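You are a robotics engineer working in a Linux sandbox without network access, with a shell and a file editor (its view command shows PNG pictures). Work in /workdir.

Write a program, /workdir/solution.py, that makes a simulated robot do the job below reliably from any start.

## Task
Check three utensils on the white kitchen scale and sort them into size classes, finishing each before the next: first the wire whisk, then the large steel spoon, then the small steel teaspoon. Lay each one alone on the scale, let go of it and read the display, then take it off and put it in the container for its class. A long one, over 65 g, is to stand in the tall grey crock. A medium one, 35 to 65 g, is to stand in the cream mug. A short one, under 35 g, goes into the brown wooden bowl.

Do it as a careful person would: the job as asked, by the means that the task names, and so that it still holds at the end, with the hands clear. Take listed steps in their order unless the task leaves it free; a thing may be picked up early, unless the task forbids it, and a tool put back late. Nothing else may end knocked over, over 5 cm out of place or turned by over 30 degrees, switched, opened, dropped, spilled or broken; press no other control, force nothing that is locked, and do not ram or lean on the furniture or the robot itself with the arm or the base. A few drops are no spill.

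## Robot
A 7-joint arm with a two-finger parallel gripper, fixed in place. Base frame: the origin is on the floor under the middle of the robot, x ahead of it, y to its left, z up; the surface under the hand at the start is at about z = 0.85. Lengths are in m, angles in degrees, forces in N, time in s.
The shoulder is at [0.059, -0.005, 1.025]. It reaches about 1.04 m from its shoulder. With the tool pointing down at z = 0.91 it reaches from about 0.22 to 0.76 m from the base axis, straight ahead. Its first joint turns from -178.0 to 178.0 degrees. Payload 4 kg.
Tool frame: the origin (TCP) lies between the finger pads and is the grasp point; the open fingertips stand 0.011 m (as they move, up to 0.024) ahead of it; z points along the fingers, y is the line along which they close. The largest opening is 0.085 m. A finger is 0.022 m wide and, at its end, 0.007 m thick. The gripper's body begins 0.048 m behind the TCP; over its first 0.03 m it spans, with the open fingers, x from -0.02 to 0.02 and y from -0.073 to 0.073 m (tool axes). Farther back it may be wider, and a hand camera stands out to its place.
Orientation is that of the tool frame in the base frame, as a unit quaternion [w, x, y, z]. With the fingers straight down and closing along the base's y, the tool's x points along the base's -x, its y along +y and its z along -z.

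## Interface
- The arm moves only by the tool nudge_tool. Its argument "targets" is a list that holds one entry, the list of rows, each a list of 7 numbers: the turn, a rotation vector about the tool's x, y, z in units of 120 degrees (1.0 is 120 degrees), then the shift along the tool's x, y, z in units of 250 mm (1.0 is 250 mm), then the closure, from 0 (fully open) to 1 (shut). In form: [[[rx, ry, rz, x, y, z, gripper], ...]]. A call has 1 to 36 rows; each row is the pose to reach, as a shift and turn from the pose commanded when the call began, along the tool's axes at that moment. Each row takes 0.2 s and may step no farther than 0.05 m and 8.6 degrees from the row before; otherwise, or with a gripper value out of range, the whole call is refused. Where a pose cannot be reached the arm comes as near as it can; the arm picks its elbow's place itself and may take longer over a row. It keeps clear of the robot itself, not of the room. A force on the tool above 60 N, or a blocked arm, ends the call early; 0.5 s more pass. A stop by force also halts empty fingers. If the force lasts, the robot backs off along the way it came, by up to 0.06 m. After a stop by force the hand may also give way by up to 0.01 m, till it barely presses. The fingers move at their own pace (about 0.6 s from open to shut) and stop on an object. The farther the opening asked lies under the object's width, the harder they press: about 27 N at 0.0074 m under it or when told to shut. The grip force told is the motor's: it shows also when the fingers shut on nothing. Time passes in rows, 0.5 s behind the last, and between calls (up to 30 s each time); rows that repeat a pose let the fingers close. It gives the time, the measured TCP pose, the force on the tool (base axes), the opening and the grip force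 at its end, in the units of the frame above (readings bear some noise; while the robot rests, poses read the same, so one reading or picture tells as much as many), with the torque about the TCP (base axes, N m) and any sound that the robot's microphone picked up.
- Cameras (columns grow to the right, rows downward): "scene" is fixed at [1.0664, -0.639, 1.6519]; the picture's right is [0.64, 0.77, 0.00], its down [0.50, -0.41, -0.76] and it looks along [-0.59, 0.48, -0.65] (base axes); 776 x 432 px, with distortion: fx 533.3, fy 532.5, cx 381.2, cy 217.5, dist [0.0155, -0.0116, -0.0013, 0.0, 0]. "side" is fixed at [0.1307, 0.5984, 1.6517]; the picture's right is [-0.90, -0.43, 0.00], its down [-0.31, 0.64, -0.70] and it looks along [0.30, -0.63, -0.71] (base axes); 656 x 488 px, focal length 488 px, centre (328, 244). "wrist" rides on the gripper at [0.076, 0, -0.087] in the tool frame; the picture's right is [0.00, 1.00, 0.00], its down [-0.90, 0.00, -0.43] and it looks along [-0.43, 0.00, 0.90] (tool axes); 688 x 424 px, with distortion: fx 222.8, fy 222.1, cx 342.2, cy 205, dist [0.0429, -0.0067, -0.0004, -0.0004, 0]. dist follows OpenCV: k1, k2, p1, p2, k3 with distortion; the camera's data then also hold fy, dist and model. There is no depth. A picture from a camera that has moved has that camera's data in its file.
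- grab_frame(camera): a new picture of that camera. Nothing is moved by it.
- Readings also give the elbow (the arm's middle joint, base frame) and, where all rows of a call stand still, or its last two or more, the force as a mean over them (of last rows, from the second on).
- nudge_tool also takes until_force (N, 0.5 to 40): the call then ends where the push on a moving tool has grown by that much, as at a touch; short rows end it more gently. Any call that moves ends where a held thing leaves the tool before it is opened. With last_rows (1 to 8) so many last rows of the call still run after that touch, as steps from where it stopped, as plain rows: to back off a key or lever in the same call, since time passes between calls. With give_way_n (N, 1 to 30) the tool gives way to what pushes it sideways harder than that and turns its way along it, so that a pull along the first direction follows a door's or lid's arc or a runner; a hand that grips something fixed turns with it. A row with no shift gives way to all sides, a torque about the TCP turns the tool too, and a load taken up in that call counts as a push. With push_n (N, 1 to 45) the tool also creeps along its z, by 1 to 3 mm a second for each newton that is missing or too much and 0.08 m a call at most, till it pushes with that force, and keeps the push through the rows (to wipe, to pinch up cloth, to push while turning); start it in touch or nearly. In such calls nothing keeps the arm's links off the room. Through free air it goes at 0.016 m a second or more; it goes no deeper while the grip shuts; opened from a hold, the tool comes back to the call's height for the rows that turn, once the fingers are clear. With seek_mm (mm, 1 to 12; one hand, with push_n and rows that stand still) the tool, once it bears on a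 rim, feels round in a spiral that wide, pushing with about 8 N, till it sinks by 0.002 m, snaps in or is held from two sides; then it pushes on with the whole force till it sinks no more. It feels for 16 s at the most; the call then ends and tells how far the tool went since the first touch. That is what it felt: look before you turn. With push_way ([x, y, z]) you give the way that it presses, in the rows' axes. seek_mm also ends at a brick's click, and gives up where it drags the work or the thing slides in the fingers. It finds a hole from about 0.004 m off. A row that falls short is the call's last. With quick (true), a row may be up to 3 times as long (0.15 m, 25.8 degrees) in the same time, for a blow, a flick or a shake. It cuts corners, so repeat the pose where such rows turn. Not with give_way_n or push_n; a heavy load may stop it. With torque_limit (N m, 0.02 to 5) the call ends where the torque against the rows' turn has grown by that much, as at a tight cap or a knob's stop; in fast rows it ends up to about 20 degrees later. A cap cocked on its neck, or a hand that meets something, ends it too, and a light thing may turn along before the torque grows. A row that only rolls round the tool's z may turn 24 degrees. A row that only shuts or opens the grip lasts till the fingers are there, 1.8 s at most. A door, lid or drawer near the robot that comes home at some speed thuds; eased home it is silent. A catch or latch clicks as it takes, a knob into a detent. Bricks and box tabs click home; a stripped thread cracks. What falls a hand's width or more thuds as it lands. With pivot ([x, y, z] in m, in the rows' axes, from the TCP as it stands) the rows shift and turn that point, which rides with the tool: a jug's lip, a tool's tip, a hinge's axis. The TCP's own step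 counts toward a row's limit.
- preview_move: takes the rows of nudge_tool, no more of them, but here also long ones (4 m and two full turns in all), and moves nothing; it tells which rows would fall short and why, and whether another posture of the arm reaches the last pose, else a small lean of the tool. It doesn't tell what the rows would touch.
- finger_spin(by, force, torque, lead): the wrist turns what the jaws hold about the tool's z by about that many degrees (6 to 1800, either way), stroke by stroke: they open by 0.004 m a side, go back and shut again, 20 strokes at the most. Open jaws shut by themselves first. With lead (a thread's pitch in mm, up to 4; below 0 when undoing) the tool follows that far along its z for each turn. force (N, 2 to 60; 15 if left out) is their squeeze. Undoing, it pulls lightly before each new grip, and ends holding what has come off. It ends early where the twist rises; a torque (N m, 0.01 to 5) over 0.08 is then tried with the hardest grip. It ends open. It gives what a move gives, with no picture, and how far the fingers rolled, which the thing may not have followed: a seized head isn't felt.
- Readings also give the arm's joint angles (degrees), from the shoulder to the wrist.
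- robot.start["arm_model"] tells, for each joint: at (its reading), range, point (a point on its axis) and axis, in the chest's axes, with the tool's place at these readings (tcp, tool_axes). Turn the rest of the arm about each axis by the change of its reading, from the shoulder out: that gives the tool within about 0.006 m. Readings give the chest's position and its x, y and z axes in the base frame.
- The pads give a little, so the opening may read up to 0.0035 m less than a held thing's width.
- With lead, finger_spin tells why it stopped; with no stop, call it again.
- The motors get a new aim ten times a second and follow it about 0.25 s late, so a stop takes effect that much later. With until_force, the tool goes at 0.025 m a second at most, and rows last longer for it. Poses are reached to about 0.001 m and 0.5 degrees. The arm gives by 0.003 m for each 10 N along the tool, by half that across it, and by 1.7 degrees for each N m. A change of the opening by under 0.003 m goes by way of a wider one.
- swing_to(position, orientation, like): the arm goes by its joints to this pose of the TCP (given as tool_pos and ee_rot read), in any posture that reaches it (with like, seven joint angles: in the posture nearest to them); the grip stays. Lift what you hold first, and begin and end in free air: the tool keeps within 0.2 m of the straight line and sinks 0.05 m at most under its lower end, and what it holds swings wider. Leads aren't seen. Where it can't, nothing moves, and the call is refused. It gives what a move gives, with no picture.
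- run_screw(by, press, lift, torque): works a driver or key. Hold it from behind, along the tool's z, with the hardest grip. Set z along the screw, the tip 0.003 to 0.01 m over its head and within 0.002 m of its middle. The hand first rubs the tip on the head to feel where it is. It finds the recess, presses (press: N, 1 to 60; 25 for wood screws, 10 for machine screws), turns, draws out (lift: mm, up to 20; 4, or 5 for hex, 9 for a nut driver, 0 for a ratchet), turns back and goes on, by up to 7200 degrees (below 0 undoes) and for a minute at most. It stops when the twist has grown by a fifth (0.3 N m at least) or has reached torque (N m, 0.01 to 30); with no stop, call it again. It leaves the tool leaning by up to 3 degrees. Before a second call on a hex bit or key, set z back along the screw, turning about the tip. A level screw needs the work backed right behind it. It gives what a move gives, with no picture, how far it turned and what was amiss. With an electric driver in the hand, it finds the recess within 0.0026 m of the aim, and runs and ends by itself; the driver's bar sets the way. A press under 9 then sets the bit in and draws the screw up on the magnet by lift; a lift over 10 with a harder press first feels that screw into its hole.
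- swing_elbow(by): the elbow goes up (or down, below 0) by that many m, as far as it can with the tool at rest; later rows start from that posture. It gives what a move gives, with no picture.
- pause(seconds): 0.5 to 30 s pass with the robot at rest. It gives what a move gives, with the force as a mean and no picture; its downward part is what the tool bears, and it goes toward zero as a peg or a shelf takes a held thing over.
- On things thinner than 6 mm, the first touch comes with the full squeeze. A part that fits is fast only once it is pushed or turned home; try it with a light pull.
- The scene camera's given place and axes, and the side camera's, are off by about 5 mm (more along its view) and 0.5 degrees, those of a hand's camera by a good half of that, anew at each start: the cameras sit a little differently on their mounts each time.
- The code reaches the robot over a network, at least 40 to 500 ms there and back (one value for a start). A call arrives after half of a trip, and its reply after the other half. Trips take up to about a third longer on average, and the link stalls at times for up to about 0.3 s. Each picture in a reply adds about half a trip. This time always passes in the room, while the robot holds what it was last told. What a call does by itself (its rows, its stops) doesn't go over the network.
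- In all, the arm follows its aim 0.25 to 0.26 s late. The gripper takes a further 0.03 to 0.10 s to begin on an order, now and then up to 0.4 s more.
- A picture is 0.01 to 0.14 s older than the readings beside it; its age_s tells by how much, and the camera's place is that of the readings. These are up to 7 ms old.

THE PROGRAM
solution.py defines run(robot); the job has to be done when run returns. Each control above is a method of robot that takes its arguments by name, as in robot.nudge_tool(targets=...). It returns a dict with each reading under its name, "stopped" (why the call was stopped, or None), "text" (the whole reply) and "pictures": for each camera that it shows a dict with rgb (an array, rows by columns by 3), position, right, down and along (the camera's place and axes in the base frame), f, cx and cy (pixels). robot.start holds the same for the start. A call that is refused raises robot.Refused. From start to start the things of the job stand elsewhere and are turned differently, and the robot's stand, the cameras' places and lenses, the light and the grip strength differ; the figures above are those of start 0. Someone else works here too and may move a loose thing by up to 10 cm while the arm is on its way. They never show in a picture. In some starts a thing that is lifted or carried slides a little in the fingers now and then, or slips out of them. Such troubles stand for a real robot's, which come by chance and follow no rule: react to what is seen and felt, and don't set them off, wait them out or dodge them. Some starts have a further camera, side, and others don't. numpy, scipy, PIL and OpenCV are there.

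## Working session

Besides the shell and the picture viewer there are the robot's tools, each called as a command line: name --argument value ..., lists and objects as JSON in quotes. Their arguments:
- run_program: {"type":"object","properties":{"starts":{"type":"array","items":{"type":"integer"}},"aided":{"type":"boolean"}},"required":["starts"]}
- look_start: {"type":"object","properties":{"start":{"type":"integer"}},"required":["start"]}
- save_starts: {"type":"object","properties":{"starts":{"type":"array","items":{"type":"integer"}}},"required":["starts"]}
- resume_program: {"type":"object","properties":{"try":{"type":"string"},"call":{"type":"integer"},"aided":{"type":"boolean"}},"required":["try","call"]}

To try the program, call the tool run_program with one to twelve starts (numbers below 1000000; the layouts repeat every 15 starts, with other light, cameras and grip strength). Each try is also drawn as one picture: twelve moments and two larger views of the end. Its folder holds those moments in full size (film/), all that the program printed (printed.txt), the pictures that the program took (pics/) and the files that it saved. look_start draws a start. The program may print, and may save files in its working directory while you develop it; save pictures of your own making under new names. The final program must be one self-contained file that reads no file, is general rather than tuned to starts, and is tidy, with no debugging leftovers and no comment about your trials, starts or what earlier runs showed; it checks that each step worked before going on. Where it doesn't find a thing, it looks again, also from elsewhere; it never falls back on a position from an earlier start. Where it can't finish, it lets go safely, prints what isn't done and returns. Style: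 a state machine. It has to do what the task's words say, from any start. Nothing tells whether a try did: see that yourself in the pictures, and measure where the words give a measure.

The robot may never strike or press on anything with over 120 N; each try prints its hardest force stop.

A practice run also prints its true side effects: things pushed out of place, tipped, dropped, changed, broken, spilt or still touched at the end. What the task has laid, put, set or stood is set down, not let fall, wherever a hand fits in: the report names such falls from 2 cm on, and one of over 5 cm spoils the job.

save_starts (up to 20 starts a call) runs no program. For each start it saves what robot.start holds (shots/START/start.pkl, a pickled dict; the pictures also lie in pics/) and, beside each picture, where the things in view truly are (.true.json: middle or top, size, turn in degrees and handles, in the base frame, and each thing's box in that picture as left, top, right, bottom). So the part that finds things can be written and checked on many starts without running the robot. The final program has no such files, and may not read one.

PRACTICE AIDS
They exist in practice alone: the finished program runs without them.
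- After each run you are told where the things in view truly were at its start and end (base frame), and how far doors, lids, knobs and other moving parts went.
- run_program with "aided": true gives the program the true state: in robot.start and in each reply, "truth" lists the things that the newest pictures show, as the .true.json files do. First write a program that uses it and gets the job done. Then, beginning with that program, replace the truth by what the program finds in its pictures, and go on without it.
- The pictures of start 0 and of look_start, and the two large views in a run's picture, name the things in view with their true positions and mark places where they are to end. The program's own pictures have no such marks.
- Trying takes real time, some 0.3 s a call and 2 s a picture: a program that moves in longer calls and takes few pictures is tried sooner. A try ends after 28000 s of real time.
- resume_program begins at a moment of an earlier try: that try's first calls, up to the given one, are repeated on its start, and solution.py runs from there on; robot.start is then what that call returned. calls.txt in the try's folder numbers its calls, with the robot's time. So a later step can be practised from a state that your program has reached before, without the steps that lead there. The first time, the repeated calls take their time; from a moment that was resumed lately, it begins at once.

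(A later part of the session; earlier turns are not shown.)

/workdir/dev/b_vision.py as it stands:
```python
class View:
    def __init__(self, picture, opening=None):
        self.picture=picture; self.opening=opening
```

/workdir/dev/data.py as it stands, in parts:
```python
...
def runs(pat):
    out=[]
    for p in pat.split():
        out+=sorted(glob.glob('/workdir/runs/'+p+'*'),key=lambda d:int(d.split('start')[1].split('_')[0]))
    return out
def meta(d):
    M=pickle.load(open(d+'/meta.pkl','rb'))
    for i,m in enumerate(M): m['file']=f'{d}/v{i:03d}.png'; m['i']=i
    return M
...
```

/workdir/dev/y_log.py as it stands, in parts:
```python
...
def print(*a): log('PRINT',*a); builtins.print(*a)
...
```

```bash
cd /workdir; cat dev/d_job.py
```

```text
# ---------------------------------------------------------------- what stands where, and how to get at it

LIFT = 0.06
HOVER = 0.035
FINGER_GAP = 0.009          # between the handle and each finger as they come down
COUNTER = (0.0, 0.0, 3.0, COUNTER_Z)


def camera_at(position, yaw, pitch):
    """The hand's pose that puts its camera at a position."""
    T = hand_pose((0, 0, 0), yaw, pitch)
    return moved(T, position - apply(T, CAMERA_AT))


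def crowding(gap, wanted):
    return np.inf if gap < -0.004 else 60 * max(wanted - gap, 0)


class Workplace:
    """The known things, and the hand's poses for working among them."""

    def __init__(self, model):
        self.model = model
        self.scale = None
        self.vessels = {}
        self.handles = []       # columns around the handles that stick out of vessels

    def columns(self, but=None):
        columns = ROBOT_COLUMNS + self.handles
        for vessel, T in self.vessels.items():
            if vessel is not but:
                columns.append((*T[:2, 3], vessel.radius + vessel.handle, COUNTER_Z + vessel.height))
        if self.scale is not None and but is not self.scale:
            columns += [(*apply(self.scale, (x, y, 0))[:2], 0.032, COUNTER_Z + SCALE_HEIGHT)
                        for x in (-0.08, -0.04, 0, 0.04, 0.08) for y in (-0.055, 0, 0.055)]
        return columns

    def floor_under(self, T):
        """The height of what bears a utensil with its middle at T."""
        local = apply(np.linalg.inv(self.scale), T[:3, 3])
        return COUNTER_Z + SCALE_HEIGHT * bool((np.abs(local[:2]) < np.array(SCALE_SIZE) / 2).all())

    def viewpoint(self, target, distance, yaw, spheres, slant=rad(10)):
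        """A pose from which the wrist camera sees the target above the fingers, with about this yaw."""
        options = []
        for turn in rad(np.arange(-180, 180, 30)):
            for more in rad([0, 12, 24, 36]):
                position = target + distance * (np.cos(slant + more) * UP - np.sin(slant + more) * heading(yaw + turn))
                options.append((0.4 * abs(turn) + 1.5 * more, camera_at(position, yaw + turn, slant + more + rad(10))))
        columns = self.columns() + [COUNTER]
        return cheapest(options, lambda T: self.model.effort([T]) + crowding(clearance([T], spheres, columns), 0.04),
                        "a place to look from")[0]

    def grasp(self, utensil, lying, to_stand):
        """The hand's pose on the handle, and its cost. To stand the utensil up, the camera is at the handle's end."""
        opening = utensil.grip_width + 2 * FINGER_GAP
        sides = (np.pi,) if to_stand else (np.pi, 0.0)
        pitches = rad([0, -12]) - utensil.grip_tilt if to_stand else rad([0, 12, -12, 24, -24, 36, -36])
        options = []
        for side, pitch, roll, shift in product(sides, pitches, rad([0, 9, -9, 18, -18, 27, -27]), (0, 0.02)):
            rise = 0.0095 * np.sin(abs(pitch)) + (opening / 2 + 0.006) * np.sin(abs(roll))
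            bite = utensil.height_at(utensil.grip_x + shift) - (opening / 2 + 0.006) * np.sin(abs(roll))
            T = lying @ hand_pose((utensil.grip_x + shift, 0, rise), side, pitch, roll) @ pose((0, 0, -FINGERTIP))
            cost = 1.5 * abs(pitch - pitches[0]) + 4 * abs(roll) + 20 * shift + 400 * max(0.004 - bite, 0)
            options.append((cost, T))
        hand = hand_spheres(opening)
        columns = self.columns(but=self.scale if lying[2, 3] > COUNTER_Z + 0.01 else None)
        body, ground = hand[hand[:, 2] < -0.03], [(0, 0, 3.0, lying[2, 3])]

        def further_cost(T):
            gap = clearance([T, moved(T, UP * HOVER)], hand, columns)
            return (self.model.effort([T, moved(T, UP * LIFT)]) + crowding(max(gap, -0.004), 0.015)
                    + crowding(clearance([T], body, columns + ground), 0.015))
        return cheapest(options, further_cost, f"the {utensil.name}")

    def laying_place(self, utensil, held, hand_now):
        """The utensil's pose on the pan: corner to corner, such that it can be taken again for standing up."""
        def further_cost(place):
            T = place @ np.linalg.inv(held)
            try:
                retake = self.grasp(utensil, place, to_stand=True)[1]
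            except Trouble:
                return np.inf
            gap = clearance([T], hand_spheres(0.04), self.columns(but=self.scale))
            return retake + self.model.effort([T, moved(T, UP * LIFT)]) + crowding(gap, 0.03)

        places = [self.scale @ pose((PAN_X, 0, SCALE_HEIGHT), turn) for turn in rad([45, 135, -45, -135])]
        options = [(0.1 * np.linalg.norm(difference(hand_now @ held, place)[1]), place) for place in places]
        return cheapest(options, further_cost, "the scale")[0]

    def standing_place(self, utensil, held, vessel):
        """The utensil's pose in the vessel: head down, and leaning away from the hand and the other vessels."""
        middle = self.vessels[vessel][:3, 3]
        options = []
        for turn in rad(np.arange(-120, 121, 15)):
            direction = azimuth_of(middle) + turn
            T = pose((0, 0, 0), direction + np.pi, np.pi / 2 - vessel.lean)
            T = moved(T, middle + UP * VESSEL_FLOOR - vessel.tip_offset * heading(direction) - apply(T, utensil.tip))
            top = pose(middle + 0.1 * heading(direction))
            room = min(apart(top, place) for other, place in self.vessels.items() if other is not vessel)
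            options.append((0.5 * abs(turn) + 8 * max(0.2 - room, 0), T))
        columns = self.columns(but=vessel) + [COUNTER]

        def further_cost(T):
            poses = self.way_in(T, held, vessel)
            poses.append(poses[-1] @ pose((0, 0, -0.06)))
            return self.model.effort(poses) + crowding(clearance(poses, hand_spheres(0.035), columns), 0.04)
        return cheapest(options, further_cost, f"the {vessel.name}")[0]

    @staticmethod
    def way_in(standing, held, vessel):
        """The hand's poses with the tip above the vessel, level with the middle of its rim, and on its floor."""
        final = standing @ np.linalg.inv(held)
        entry = moved(final, UP * (vessel.height - VESSEL_FLOOR) - vessel.tip_offset * heading(yaw_of(standing)))
        return [moved(entry, UP * 0.04), entry, final]

    def note_standing(self, utensil, standing):
        """Keep the hand off a handle that has come to lean on the rim."""
        length = utensil.outline[-1][0] - utensil.outline[0][0]
        tip, outward = apply(standing, utensil.tip), -heading(yaw_of(standing))
        for share in (0.7, 1.0):
            self.handles.append((*(tip + 0.45 * share * length * outward)[:2], 0.04, tip[2] - share * length * standing[2, 0] + 0.01))


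# ---------------------------------------------------------------- the job

# Rounds of views over the counter: the camera's height and reach, and (azimuth, pitch) in degrees.
SURVEYS = (
    (1.36, 0.46, ((-38, 12), (-38, 42), (5, 42), (5, 12), (48, 12), (48, 42))),
    (1.28, 0.50, ((70, 15), (70, 45), (28, 45), (28, 15), (-15, 15), (-15, 45), (-58, 45), (-58, 15))),
)
SETBACKS = 14               # allowed for each utensil


class Job:
    """A state machine: each state is a method that does one step, checks it and returns the next state."""

    def __init__(self, robot):
        self.arm = Arm(robot)
        self.place = Workplace(self.arm.model)
        self.todo = list(UTENSILS)
        self.overview = []      # the views of the latest survey
        self.surveys = 0
        self.begin_utensil()

    def begin_utensil(self):
        self.guesses = []       # poses at which the utensil may lie, the likeliest first
        self.lying = None       # its pose, once seen from close by
        self.held = None        # its pose in the tool frame while it is in the hand
        self.zero = None        # the empty scale's reading
        self.vessel = None      # where it belongs, once weighed
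        self.empty_vessel = None
        self.setbacks = 0

    @property
    def utensil(self):
        return self.todo[0]

    def run(self):
        state = self.survey
        while state is not None:
            try:
                state = state()
            except (Trouble, self.arm.robot.Refused) as trouble:
                print(f"{self.utensil.name}: {trouble}")
                self.setbacks += 1
                state = self.recover if self.setbacks <= SETBACKS else self.give_up

    # ------------------------------------------------ moves and checks that the states share

    def spheres(self):
        spheres = hand_spheres(self.arm.opening)
        return spheres if self.held is None else np.vstack([spheres, utensil_spheres(self.utensil, self.held)])

    def check_grip(self):
        fits = 0.5 * self.utensil.thickness < self.arm.opening < self.utensil.grip_width + 0.007
        if self.held is not None and not (fits and self.arm.reading["finger_force"] > 8):
            raise Trouble("the handle is not in the fingers")

    def check_move(self, arrived):
        self.check_grip()
        if not arrived:
            raise Trouble("a move was stopped")

    def move(self, waypoints, step=0.035):
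        self.check_move(self.arm.follow(waypoints, step))

    def go(self, goal):
        self.check_move(self.arm.travel(goal, self.spheres(), self.place.columns() + [COUNTER]))

    def feel(self, goal, beyond, force, via=()):
        """Go slowly to the goal and on below it until something is touched. Returns the height over the goal, or None."""
        self.arm.follow([*via, goal, moved(goal, -UP * beyond)], 0.003, until_force=force)
        self.check_grip()
        return self.arm.pose[2, 3] - goal[2, 3] if self.arm.reading["stopped"] else None

    def rise(self, height):
        self.move([moved(self.arm.pose, UP * height)], 0.015)

    def let_go(self, opening):
        self.held = None
        self.arm.set_opening(opening)

    def picture(self):
        view = self.arm.picture()
        if self.held is not None:
            view.hide(utensil_spheres(self.utensil, self.arm.pose @ self.held))
        return view

    def look(self, target, distance, yaw, slant=rad(10)):
        spheres = hand_spheres(FULL_OPENING) if self.held is None else self.spheres()
        self.go(self.place.viewpoint(target, distance, yaw, spheres, slant))
        if self.held is None and self.arm.closure > 0:
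            self.arm.set_opening(FULL_OPENING)
        return self.picture()

    def look_at_scale(self):
        """Update the scale's pose and return its reading, once two looks in a row agree."""
        readings = []
        for distance, turn in ((0.22, 0), (0.20, 0), (0.34, 30), (0.20, -30), (0.18, 60), (0.20, -60)):
            view = self.look(apply(self.place.scale, (-0.02, 0, SCALE_HEIGHT)), distance, yaw_of(self.place.scale) + rad(turn))
            scale = find_scale([view], near=self.place.scale)
            if scale is not None:
                self.place.scale = scale
                readings.append(read_display(view, scale))
                if readings[-1] is not None and readings[-2:] == [readings[-1]] * 2:
                    return readings[-1]
        self.overview = []
        raise Trouble("the scale's display could not be read")

    def look_at_vessel(self):
        """Update the vessel's pose and return the view of it."""
        vessel = self.vessel
        for distance, turn in ((0.27, 0), (0.36, 40), (0.36, -40)):
            rim = self.place.vessels[vessel][:3, 3] + UP * vessel.height
            view = self.look(rim, distance, azimuth_of(rim) + rad(turn), slant=rad(16))
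            found = find_vessel([view], vessel, near=self.place.vessels[vessel])
            if found is not None:
                self.place.vessels[vessel] = found
                return view
        self.overview = []
        raise Trouble(f"the {vessel.name} is not where it was")

    def vessel_from_afar(self):
        return find_vessel([self.arm.picture("scene")], self.vessel, near=self.place.vessels[self.vessel])

    # ------------------------------------------------ states

    def survey(self):
        """Look over the whole counter for the scale and the vessels."""
        height, reach, directions = SURVEYS[self.surveys % len(SURVEYS)]
        self.surveys += 1
        self.overview, views = [], []
        self.arm.set_opening(FULL_OPENING)
        for azimuth, pitch in rad(directions):
            self.go(camera_at(np.r_[SHOULDER, height] + reach * heading(azimuth), azimuth, pitch))
            views.append((self.picture(), self.arm.pose))
        if self.surveys == 1:
            self.arm.mount = mount_error([view for view, _ in views], views[0][1])
            for view, tool in views:
                view.position += tool[:3, :3] @ self.arm.mount
        views = [view for view, _ in views]
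        scale = find_scale(views)
        self.place.scale = self.place.scale if scale is None else scale
        for vessel in VESSELS:
            found = find_vessel(views, vessel)
            if found is not None:
                self.place.vessels[vessel] = found
        if self.place.scale is None or len(self.place.vessels) < len(VESSELS):
            raise Trouble("the scale and the vessels were not all seen")
        self.overview = views
        return self.choose

    def choose(self):
        """Pick out the places where the survey may show the utensil."""
        self.guesses = self.guesses or likely_utensils(self.overview, self.utensil, self.place.floor_under)
        return self.check_scale if self.zero is None else self.locate

    def check_scale(self):
        self.zero = self.look_at_scale()
        return self.locate

    def locate(self):
        """Find the utensil from close by."""
        while self.guesses:
            guess = self.guesses.pop(0)
            for distance in (0.25, 0.36, 0.25):
                try:
                    yaw = yaw_of(self.place.grasp(self.utensil, guess, self.vessel is not None)[0])
                except Trouble:
                    yaw = azimuth_of(guess[:3, 3])
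                view = self.look(guess[:3, 3], distance, yaw)
                found = find_utensil(view, self.utensil, self.place.floor_under, near=guess)
                if found is not None and apart(found, guess) < 0.03 and distance < 0.3:
                    self.lying = found
                    return self.pick
                if found is None and distance > 0.3:
                    break
                guess = guess if found is None else found
        self.overview = []
        raise Trouble("it was not found")

    def pick(self):
        """Take the utensil by its handle: to be weighed, or to be stood up once its vessel is known."""
        utensil = self.utensil
        self.guesses = [self.lying]
        try:
            grasp, _ = self.place.grasp(utensil, self.lying, self.vessel is not None)
        except Trouble:
            self.vessel = None
            grasp, _ = self.place.grasp(utensil, self.lying, False)
        self.arm.set_opening(utensil.grip_width + 2 * FINGER_GAP)
        self.go(moved(grasp, UP * HOVER))
        if not still_lying(self.picture(), utensil, self.lying):
            raise Trouble("it has been moved")
        self.move([moved(grasp, UP * 0.022)])
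        height = self.feel(grasp, 0.022, 3)
        if height is None or abs(height) > 0.021:
            raise Trouble("the fingers did not come down beside the handle")
        self.rise(0.001)
        self.held = np.linalg.inv(moved(grasp, UP * 0.001)) @ self.lying
        self.arm.set_opening(0)
        self.check_grip()
        self.rise(LIFT)
        return self.lay if self.vessel is None else self.stow

    def lay(self):
        """Set the utensil down on the pan and let go."""
        place = self.place.laying_place(self.utensil, self.held, self.arm.pose)
        goal = place @ np.linalg.inv(self.held)
        self.go(moved(goal, UP * 0.045))
        self.move([moved(goal, UP * 0.02)], 0.015)
        height = self.feel(goal, 0.008, 2)
        if height is not None and height > 0.006:
            height = self.feel(goal, 0.008, 5)
        if height is None:
            self.overview = []
            raise Trouble("the pan was not felt")
        self.let_go(self.utensil.grip_width + 2 * FINGER_GAP)
        self.guesses = [place]
        self.rise(0.04)
        return self.weigh

    def weigh(self):
        """Read the display, and see that the utensil lies on the middle of the pan."""
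        grams = self.look_at_scale() - self.zero
        found = find_utensil(self.picture(), self.utensil, self.place.floor_under, near=self.guesses[0])
        if grams < 5 or found is not None and apart(found, self.place.scale @ pose((PAN_X, 0, 0))) > 0.03:
            raise Trouble("it does not lie well on the pan")
        self.vessel = vessel_for(grams)
        print(f"{self.utensil.name}: {grams} g, for the {self.vessel.name}")
        return self.inspect

    def inspect(self):
        """See where exactly the vessel stands, and how it looks without the utensil."""
        view = self.look_at_vessel()
        self.empty_vessel = inside_of(view, self.vessel, self.place.vessels[self.vessel])
        self.seen_from_afar = self.vessel_from_afar()
        return self.locate

    def stow(self):
        """Lower the utensil into its vessel until its tip bears on the floor, and let go."""
        utensil, vessel = self.utensil, self.vessel
        for doubts in range(3):
            standing = self.place.standing_place(utensil, self.held, vessel)
            above, entry, final = self.place.way_in(standing, self.held, vessel)
            self.go(above)
            before, now = self.seen_from_afar, self.vessel_from_afar()
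            if before is None or now is None or apart(before, now) < 0.012:
                depth = self.feel(final, 0.007 + 0.012 * doubts, 1.5, via=[entry])
                if depth is not None and depth < 0.02 + 0.008 * doubts:
                    break
                self.move([entry, above], 0.01)
            self.look_at_vessel()
            self.seen_from_afar = None
        else:
            raise Trouble(f"it does not go into the {vessel.name}")
        self.let_go(utensil.grip_width + 0.018)
        self.place.note_standing(utensil, standing)
        self.move([self.arm.pose @ pose((0, 0, -0.06))], 0.015)
        self.guesses = [pose(self.place.vessels[vessel][:3, 3])]
        self.rise(0.08)
        return self.confirm

    def confirm(self):
        """See that the utensil is in its vessel."""
        view = self.look_at_vessel()
        if not has_changed(self.empty_vessel, inside_of(view, self.vessel, self.place.vessels[self.vessel])):
            return self.locate
        print(f"{self.utensil.name}: in the {self.vessel.name}")
        self.todo.pop(0)
        self.begin_utensil()
        return self.choose if self.todo else None

    def recover(self):
        """Set down what the fingers may still hold, and look again."""
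        if self.held is not None:
            lost = self.arm.pose @ self.held
            self.guesses = [pose((*lost[:2, 3], self.place.floor_under(lost)), yaw_of(lost))]
            self.put_down()
            if self.vessel is not None and apart(lost, self.place.vessels[self.vessel]) < 0.12:
                return self.confirm
        self.withdraw()
        return self.choose if self.overview else self.survey

    def put_down(self):
        self.arm.wait(1.0)
        if self.arm.opening > 0.0015:
            here = self.arm.pose
            self.arm.follow([moved(here, UP * (COUNTER_Z - here[2, 3]))], 0.004, until_force=2)
        self.let_go(0.04)

    def withdraw(self):
        self.arm.follow([moved(self.arm.pose, UP * np.clip(COUNTER_Z + 0.1 - self.arm.pose[2, 3], 0, 0.1))], 0.015)

    def give_up(self):
        if self.held is not None:
            self.put_down()
        self.withdraw()
        print("Not done: " + ", ".join(utensil.name for utensil in self.todo))


def run(robot):
    Job(robot).run()
```

```bash
cd /workdir; cat dev/c_arm.py
```

```text
# ---------------------------------------------------------------- arm and hand

FULL_OPENING = 0.085
FINGERTIP = 0.024           # ahead of the tool's origin while the fingers are nearly shut
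CAMERA_AT = np.array([0.076, 0.0, -0.087])
SHOULDER = np.array([0.06, 0.0])
ROBOT_COLUMNS = [(0.06, 0.0, 0.06, 1.15), (-0.05, 0.165, 0.04, 1.9)]    # x, y, radius, top


class Trouble(Exception):
    """A step did not work out."""


def cheapest(options, further_cost, what):
    """Of (cost, option) pairs, the option whose cost and further cost add up to the least."""
    best, least = None, np.inf
    for cost, option in sorted(options, key=lambda pair: pair[0]):
        if cost >= least:
            break
        cost += further_cost(option)
        if cost < least:
            best, least = option, cost
    if best is None:
        raise Trouble(f"{what} is out of reach")
    return best, least


def azimuth_of(point):
    return np.arctan2(point[1] - SHOULDER[1], point[0] - SHOULDER[0])


def hand_spheres(opening):
    """The hand and wrist as spheres (x, y, z, radius) in the tool frame."""
    spheres = [(0, 0, -0.085, 0.040), (-0.042, 0, -0.095, 0.025), (0.076, 0, -0.095, 0.033),
               (0.060, 0, -0.170, 0.040)]
    spheres += [(0, 0, z, 0.048) for z in (-0.125, -0.17, -0.22, -0.27, -0.31)]
    for side in (-1, 1):
        spheres += [(0, side * (opening / 2 + 0.004), z, 0.012) for z in (0.012, -0.005, -0.022)]
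        spheres += [(0, side * (opening / 2 + 0.014), -0.045, 0.020),
                    (0, side * (0.035 + 0.2 * opening), -0.070, 0.022)]
    return np.array(spheres, float)


def utensil_spheres(utensil, T):
    """A utensil whose frame is T as spheres."""
    x, half, height = np.array(utensil.outline).T
    xs = np.linspace(x[0] + 0.005, x[-1] - 0.008, 12)
    centres = np.c_[xs, 0 * xs, np.interp(xs, x, height)]
    return np.c_[apply(T, centres), np.maximum(np.interp(xs, x, half), 0.008)]


def clearance(poses, spheres, columns):
    """Least gap between spheres that ride on the poses and upright cylinders (x, y, radius, top)."""
    centres, columns = np.vstack([apply(T, spheres[:, :3]) for T in poses]), np.array(columns, float)
    aside = np.linalg.norm(centres[:, None, :2] - columns[:, :2], axis=2) - columns[:, 2]
    above = centres[:, 2:] - columns[:, 3]
    gap = np.hypot(np.maximum(aside, 0), np.maximum(above, 0)) + np.minimum(np.maximum(aside, above), 0)
    return (gap.min(axis=1) - np.tile(spheres[:, 3], len(poses))).min()


class Kinematics:
    """The arm's model, solved for postures with the elbow up."""

    def __init__(self, start):
        model = start["arm_model"]
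        origin, axes = np.array(start["chest position"]), np.array(start["chest axes"])
        self.zero = rad(model["at"])
        self.low, self.high = (rad(model["range"]) + rad([3, -3])).T
        self.high[0] = rad(82)      # the upper arm stays off the camera post
        self.points = np.array(model["point"]) @ axes + origin
        self.axes = np.array(model["axis"]) @ axes
        self.axes /= np.linalg.norm(self.axes, axis=1, keepdims=True)
        self.tool = pose(np.array(model["tcp"]) @ axes + origin)
        self.tool[:3, :3] = Rotation.from_matrix((np.array(model["tool_axes"]) @ axes).T).as_matrix()

    def chain(self, joints):
        """The tool's pose, and a point and the direction of each joint's axis."""
        turns = Rotation.from_rotvec(self.axes * (joints - self.zero)[:, None]).as_matrix()
        R, t, points, axes = np.eye(3), np.zeros(3), [], []
        for point, axis, turn in zip(self.points, self.axes, turns):
            points.append(R @ point + t)
            axes.append(R @ axis)
            R = R @ turn
            t = points[-1] - R @ point
        T = np.eye(4)
        T[:3, :3], T[:3, 3] = R, t
        return T @ self.tool, np.array(points), np.array(axes)

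    def solve(self, T, seed=None):
        """Joint angles for pose T, or None."""
        if seed is None:
            azimuth = azimuth_of(apply(T, (0, 0, -0.31)))
            seed = np.r_[azimuth, rad([20, 0, 90, 0, 40]), wrap(yaw_of(T) - azimuth)]
        joints = np.clip(seed, self.low, self.high)
        for _ in range(40):
            now, points, axes = self.chain(joints)
            turn = Rotation.from_matrix(T[:3, :3] @ now[:3, :3].T).as_rotvec()
            error = np.r_[T[:3, 3] - now[:3, 3], 0.3 * turn]
            if np.linalg.norm(error) < 3e-4:
                return joints
            J = np.vstack([np.cross(axes, now[:3, 3] - points).T, 0.3 * axes.T])
            willing = np.where((joints <= self.low) | (joints >= self.high), 0.05, (1, 1, 0.3, 1, 1, 1, 1))
            J *= willing
            step = willing * (J.T @ np.linalg.solve(J @ J.T + 2e-4 * np.eye(6), error))
            joints = np.clip(joints + step * min(1.0, 0.5 / np.abs(step).max()), self.low, self.high)
        return None

    def between(self, first, last):
        """The tool's poses on the way from one posture to another."""
        count = int(np.abs(last - first).max() / rad(3)) + 2
        return [self.chain(joints)[0] for joints in np.linspace(first, last, count)[1:-1]]

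    def strain(self, joints):
        """How awkward a posture is: near the ends of its joints, stretched or twisted."""
        room = np.minimum(joints - self.low, self.high - joints)
        stretch = max(1 - joints[3] / rad(45), 0)
        return np.maximum(1 - room / rad([5, 20, 20, 15, 20, 15, 25]), 0).sum() + 2 * stretch + 0.3 * abs(joints[2])

    def effort(self, poses):
        """The worst strain in a run of nearby poses; infinite if one is out of reach."""
        joints, worst = None, 0.0
        for T in poses:
            joints = self.solve(T, joints)
            if joints is None:
                return np.inf
            worst = max(worst, self.strain(joints) + 0.05 * joints[6] ** 2)
        return worst


class Arm:
    """Moves of the tool, and the latest readings."""

    def __init__(self, robot):
        self.robot = robot
        self.reading = robot.start
        self.model = Kinematics(robot.start)
        self.closure = 0.0
        self.mount = np.zeros(3)

    @property
    def pose(self):
        T = pose(self.reading["tool_pos"])
        T[:3, :3] = Rotation.from_quat(np.roll(self.reading["ee_rot"], -1)).as_matrix()
        return T

    @property
    def joints(self):
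        return rad(self.reading["joint angles"])

    @property
    def opening(self):
        return self.reading["grip_width"]

    def picture(self, camera="wrist"):
        picture = self.robot.grab_frame(camera=camera)["pictures"][camera]
        view = View(picture, self.opening if camera == "wrist" else None)
        if camera == "wrist":
            view.position += self.pose[:3, :3] @ self.mount
        view.hide(np.array([(x, y, z, radius) for x, y, radius, top in ROBOT_COLUMNS
                            for z in np.arange(0.76, min(top, 1.3), 0.03)]))
        return view

    def wait(self, seconds):
        self.reading = self.robot.pause(seconds=seconds)

    def set_opening(self, opening):
        self.closure = float(np.clip(1 - opening / FULL_OPENING, 0, 1))
        self.reading = self.robot.nudge_tool(targets=[[[0, 0, 0, 0, 0, 0, self.closure]]])

    def follow(self, waypoints, step=0.035, until_force=None):
        """Go through the poses in straight lines. Returns False if the move was stopped."""
        poses = [self.pose]
        for waypoint in waypoints:
            poses += line(poses[-1], waypoint, step, rad(6))
        poses = poses[1:]
        options = {"until_force": until_force} if until_force else {}
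        while poses:
            origin, rows = self.pose, []
            while poses and len(rows) < 36:
                shift, turn = difference(origin, poses[0])
                if np.linalg.norm(turn) > rad(130):
                    break
                rows.append([*map(float, turn / rad(120)), *map(float, shift / 0.25), self.closure])
                goal = poses.pop(0)
            self.reading = self.robot.nudge_tool(targets=[rows], **options)
            if self.reading["stopped"] or not close_to(self.pose, goal, 0.008, rad(3)):
                return False
        return True

    def swing(self, T, joints):
        """Go by the joints to a pose in a given posture. Returns False if the move was stopped."""
        quaternion = np.roll(Rotation.from_matrix(T[:3, :3]).as_quat(), 1)
        try:
            self.reading = self.robot.swing_to(position=T[:3, 3].tolist(), orientation=quaternion.tolist(),
                                               like=np.degrees(joints).tolist())
        except self.robot.Refused:
            return self.follow(self.model.between(self.joints, joints) + [T])
        return not self.reading["stopped"] and close_to(self.pose, T, 0.008, rad(3))

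    def ways(self, goal):
        """Ways to the goal, the lowest first: a pose to rise to, and (pose, joints) to swing through above the goal."""
        start, goal_joints = self.pose, self.model.solve(goal)
        lower = min(start[2, 3], goal[2, 3])
        for level in np.arange(lower, max(lower, 1.32) + 0.01, 0.04) if goal_joints is not None else ():
            rise, fall = (moved(T, UP * max(level - T[2, 3], 0)) for T in (start, goal))
            first, last = self.model.solve(rise, self.joints), self.model.solve(fall, goal_joints)
            if first is None or last is None:
                continue
            halfway = self.model.chain((first + last) / 2)[0]
            middle = (rise + fall)[:3, 3] / 2
            vias = [moved(halfway, middle - bend * heading(azimuth_of(middle)) - halfway[:3, 3]) for bend in (0, 0.1)]
            direct = np.linalg.norm(halfway[:3, 3] - middle) < 0.04
            for via in [None, *vias] if direct else [*vias, None]:
                stops = [] if via is None else [(via, self.model.solve(via, (first + last) / 2))]
                if all(joints is not None and self.model.strain(joints) < 1.5 for _, joints in stops):
                    yield (rise, first), stops + [(fall, last)]

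    def route(self, goal, spheres, columns):
        """The first way on which the spheres keep well clear of the columns, else the clearest."""
        wanted = min(0.035, *(clearance([T], spheres, columns) - 0.003 for T in (self.pose, goal)))
        best, best_gap = None, min(wanted, 0.005)
        for (rise, joints), stops in self.ways(goal):
            poses = line(self.pose, rise, 0.03, 1) + line(stops[-1][0], goal, 0.03, 1)
            for T, following in stops:
                poses += self.model.between(joints, following)
                joints = following
            gap = clearance(poses, spheres, columns)
            if gap > best_gap or gap >= wanted:
                best, best_gap = (rise, stops), gap
            if gap >= wanted:
                break
        if best is None:
            raise Trouble("there is no clear way for the arm")
        return best

    def travel(self, goal, spheres, columns):
        """Go up, across and down to the goal. Returns False if a move was stopped."""
        rise, stops = self.route(goal, spheres, columns)
        return ((close_to(self.pose, rise, 0.004, rad(2)) or self.follow([rise]))
                and all(self.swing(T, joints) for T, joints in stops)
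                and (close_to(self.pose, goal, 0.004, rad(2)) or self.follow([goal])))
```

```bash
cd /workdir; cat tmp/ev2.py; cat tmp/vw.py; cat dev/sheet.py dev/show.py; cat tmp/tr.py; ls tmp; ls runs; wc dev/b_vision.py; grep -n "^def \|^class " dev/b_vision.py
```

```text
import sys,time,pickle; sys.path.insert(0,'dev')
from data import *
from multiprocessing import Pool
S=load('a_head','b1_view','b2_find'); np.set_printoptions(precision=2,suppress=True,linewidth=200)
mode=sys.argv[1]
for kv in sys.argv[3:]: exec('S.'+kv)
U={u.name:u for u in S.UTENSILS}
def floor(sc):
    return lambda T:0.85+0.018*bool((abs(S.apply(np.linalg.inv(sc),T[:3,3])[:2])<(0.11,0.085)).all())
def one(a):
    d,M,u=a; V=[view(S,m) for m in M]; tr={}
    for m in M: tr.update(m['truth'])
    m=dict(truth=tr); T=true_pose(S,m,u.name if hasattr(u,'name') else u); u=U[u]
    if T is None: return None
    sc=true_pose(S,m,'kitchen scale'); sc=M[0].get('scale') if sc is None else sc
    t0=time.time()
    F=S.utensil_fits(V,u,floor(sc) if sc is not None else lambda T:0.85,None if mode=='s' else S.moved(T,(0.02,0.01,0)))
    ok=lambda X:S.apart(X,T)<0.02 and abs(S.wrap(S.yaw_of(X)-S.yaw_of(T)))<0.25
    g=[f for f in F if ok(f[1])]; b=[f for f in F if not ok(f[1])]
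    e=np.linalg.inv(T)@g[0][1] if g else None
    who=min([(np.linalg.norm(b[0][1][:2,3]-t.get('centre',[9,9])[:2]),k) for k,t in tr.items()]+[(0.09,'-')])[1] if b else ''
    return (d.split('/')[-1],M[0]['i'],u.name,g[0][0] if g else 0,b[0][0] if b else 0,who,(e[0,3]*1000,e[1,3]*1000,np.degrees(S.yaw_of(e))) if g else (np.nan,)*3,time.time()-t0)
jobs=[]
for d in runs(sys.argv[2]):
    MM=meta(d)
    if mode=='s':
        M=[m for m in MM if m['tag']=='survey' and m['cam']=='wrist'][:6]; jobs+=[(d,M,u) for u in U]
    else:
        L=[m for m in MM if m['tag']==mode]; jobs+=[(d,[m],m['utensil']) for m in L[:9]]
with Pool(2) as p: R=[r for r in p.map(one,jobs,chunksize=3) if r]
for u in U:
    r=[x for x in R if x[2]==u]; t=np.array([x[3] for x in r]); f=np.array([x[4] for x in r]); e=np.array([x[6] for x in r])
    print(u,len(r),'true',np.percentile(t,[0,10,50]),'false',np.percentile(f,[50,90,100]),'wrong',(f>=t).sum(),'err',np.nanmean(e,0),np.nanstd(e,0),np.nanmax(abs(e),0),'%.1fs'%np.mean([x[7] for x in r]))
    print('    ',[(x[0][:3]+x[0][9:],x[1],round(float(x[3]),2),round(float(x[4]),2),x[5][:6]) for x in sorted(r,key=lambda x:x[3]-x[4])[:4]])
import sys; sys.path.insert(0,'dev')
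from data import *
S=load('a_head','b1_view','b2_find'); np.set_printoptions(precision=2,suppress=True)
U={u.name:u for u in S.UTENSILS}; ims=[]
for a in sys.argv[1:]:
    d,i,*n=a.split(':'); MM=meta('runs/'+d); idx=eval('['+i+']'); m=MM[idx[0]]; u=U[n[0] if n else m['utensil']]; tr={}
    for k in idx: tr.update(MM[k]['truth'])
    T=true_pose(S,dict(truth=tr),u.name); x,h,z=np.array(u.outline).T; V=[view(S,MM[k]) for k in idx]
    c=S.EdgeMap(V,T,0.17,0.055,0.0012,(x,z)); E=S.utensil_edges(u); p=c.settle(E,np.zeros(3)); s=c.score(E,p); print(a,round(s,2),c.parts,p*1000,tr[u.name]['tilt'])
    e=c.edges; hsv=np.dstack([(np.angle(e)%(2*np.pi))/2/np.pi*180,np.full(e.shape,255),np.abs(e)*255]).astype(np.uint8)
    A=cv2.resize(u8(c.colours),None,fx=2,fy=2,interpolation=cv2.INTER_CUBIC); B=cv2.resize(cv2.cvtColor(hsv,cv2.COLOR_HSV2RGB),None,fx=2,fy=2)
    z=(p[0]+1j*p[1]+(E[:,0]+1j*E[:,1])*np.exp(1j*p[2]))/c.step
    for q,sg in zip(z,E[:,4]):
        cv2.circle(B,(int((q.real+c.middle[0]+.5)*2),int((q.imag+c.middle[1]+.5)*2)),1,(255,255,255) if sg>0 else (255,0,0),-1)
    ims.append(lab(np.vstack([A,B]),a))
sheet(ims,'tmp/s.png',3)
import pickle,sys,cv2,numpy as np
def sheet(ims,out,cols=2,size=None):
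    if size: ims=[cv2.resize(i,size,interpolation=cv2.INTER_AREA if size[0]<i.shape[1] else cv2.INTER_CUBIC) for i in ims]
    h=max(i.shape[0] for i in ims); w=max(i.shape[1] for i in ims)
    rows=(len(ims)+cols-1)//cols; S=np.zeros((rows*h,cols*w,3),np.uint8)
    for k,i in enumerate(ims):
        if i.ndim==2: i=np.dstack([i]*3)
        S[k//cols*h:k//cols*h+i.shape[0],k%cols*w:k%cols*w+i.shape[1]]=i
    cv2.imwrite(out,S[:,:,::-1])
def lab(im,t):
    im=np.ascontiguousarray(im).copy(); cv2.putText(im,str(t),(3,16),0,0.55,(255,0,0),2); return im
if __name__=='__main__':
    P=pickle.load(open(sys.argv[1]+'/pics.pkl','rb')); idx=eval(sys.argv[2]); cols=int(sys.argv[3]) if len(sys.argv)>3 else 2
    sc=float(sys.argv[4]) if len(sys.argv)>4 else 1
    sheet([lab(cv2.resize(P[i]['rgb'],None,fx=sc,fy=sc,interpolation=cv2.INTER_AREA),f"{i} {P[i].get('name','')}") for i in idx],'tmp/s.png',cols)
import pickle,sys,cv2,glob
sys.path.insert(0,'dev')
from sheet import *
d=glob.glob('runs/'+sys.argv[1]+'*')[0]
M=pickle.load(open(d+'/meta.pkl','rb')); idx=eval(sys.argv[2]); cols=int(sys.argv[3]); w=int(sys.argv[4])
sheet([lab(cv2.resize(cv2.imread(f'{d}/v{i:03d}.png')[:,:,::-1],(w,int(w*0.6)),interpolation=cv2.INTER_AREA),f"{i} {M[i]['tag']}") for i in idx],'tmp/s.png',cols)
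import sys,re; sys.path.insert(0,'dev')
from data import runs
for d in runs(sys.argv[1]):
    L=open(d+'/log.txt').read().split('\n'); last=None
    for i,l in enumerate(L):
        if l.startswith('PRINT') and not re.search(r' g, for|: in the',l) and l!=last:
            last=l if 'not found' in l else None
            print(d.split('start')[1],l[6:]); 
            p=[x for x in L[:i] if x.startswith('  mv')][-1]; print('     ',p[5:int(sys.argv[2]) if len(sys.argv)>2 else 220])
            for x in L[max(i-3,0):i+12]:
                if 'MOVED' in x: print('     ',x)
avg.py
cal.py
cal2.py
ev1.py
ev2.py
hand.py
m_scene_0.png
m_scene_12.png
m_scene_6.png
m_side_0.png
m_side_12.png
m_side_6.png
m_wrist_0.png
m_wrist_12.png
m_wrist_6.png
o.txt
o1.py
rd.py
s.png
tab.py
tr.py
v2.py
v3.py
vw.py
w1.py
w2.py
002_start7
003_start0
004_start0
005_start0
006_start0
007_start1
007_start10
007_start2
007_start3
007_start4
007_start5
007_start6
007_start7
007_start8
007_start9
008_start17
008_start19
008_start25
009_start15
009_start16
009_start18
009_start20
009_start21
009_start22
009_start23
009_start24
009_start26
009_start27
009_start28
009_start29
010_start16
010_start18
010_start27
  3   8 110 dev/b_vision.py
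1:class View:
```

```bash
cd /workdir; export OMP_NUM_THREADS=1 OPENBLAS_NUM_THREADS=1; python - <<'E'
import sys; sys.path.insert(0,'dev')
from data import *
d=runs('009')[0]
print(d)
for m in meta(d): print(m['i'],m['tag'],m['utensil'],m['cam'],end=' | ')
E
python dev/show.py 009_start15 "[0,2,4,6,8,9,10,12,13,14,16,18]" 3 600
```

```text
/workdir/runs/009_start15
0 survey whisk wrist | 1 survey whisk wrist | 2 survey whisk wrist | 3 survey whisk wrist | 4 survey whisk wrist | 5 survey whisk wrist | 6 check_scale/look_at_scale whisk wrist | 7 check_scale/look_at_scale whisk wrist | 8 locate whisk wrist | 9 pick whisk wrist | 10 weigh/look_at_scale whisk wrist | 11 weigh/look_at_scale whisk wrist | 12 weigh whisk wrist | 13 inspect/look_at_vessel whisk wrist | 14 inspect/vessel_from_afar whisk scene | 15 locate whisk wrist | 16 pick whisk wrist | 17 stow/vessel_from_afar whisk scene | 18 confirm/look_at_vessel whisk wrist | 19 check_scale/look_at_scale tablespoon wrist | 20 check_scale/look_at_scale tablespoon wrist | 21 locate tablespoon wrist | 22 pick tablespoon wrist | 23 weigh/look_at_scale tablespoon wrist | 24 weigh/look_at_scale tablespoon wrist | 25 weigh tablespoon wrist | 26 inspect/look_at_vessel tablespoon wrist | 27 inspect/vessel_from_afar tablespoon scene | 28 locate tablespoon wrist | 29 pick tablespoon wrist | 30 stow/vessel_from_afar tablespoon scene | 31 confirm/look_at_vessel tablespoon wrist | 32 check_scale/look_at_scale teaspoon wrist | 33 check_scale/look_at_scale teaspoon wrist | 34 locate teaspoon wrist | 35 pick teaspoon wrist | 36 weigh/look_at_scale teaspoon wrist | 37 weigh/look_at_scale teaspoon wrist | 38 weigh teaspoon wrist | 39 inspect/look_at_vessel teaspoon wrist | 40 inspect/vessel_from_afar teaspoon scene | 41 locate teaspoon wrist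 | 42 pick teaspoon wrist | 43 stow/vessel_from_afar teaspoon scene | 44 confirm/look_at_vessel teaspoon wrist | 
```

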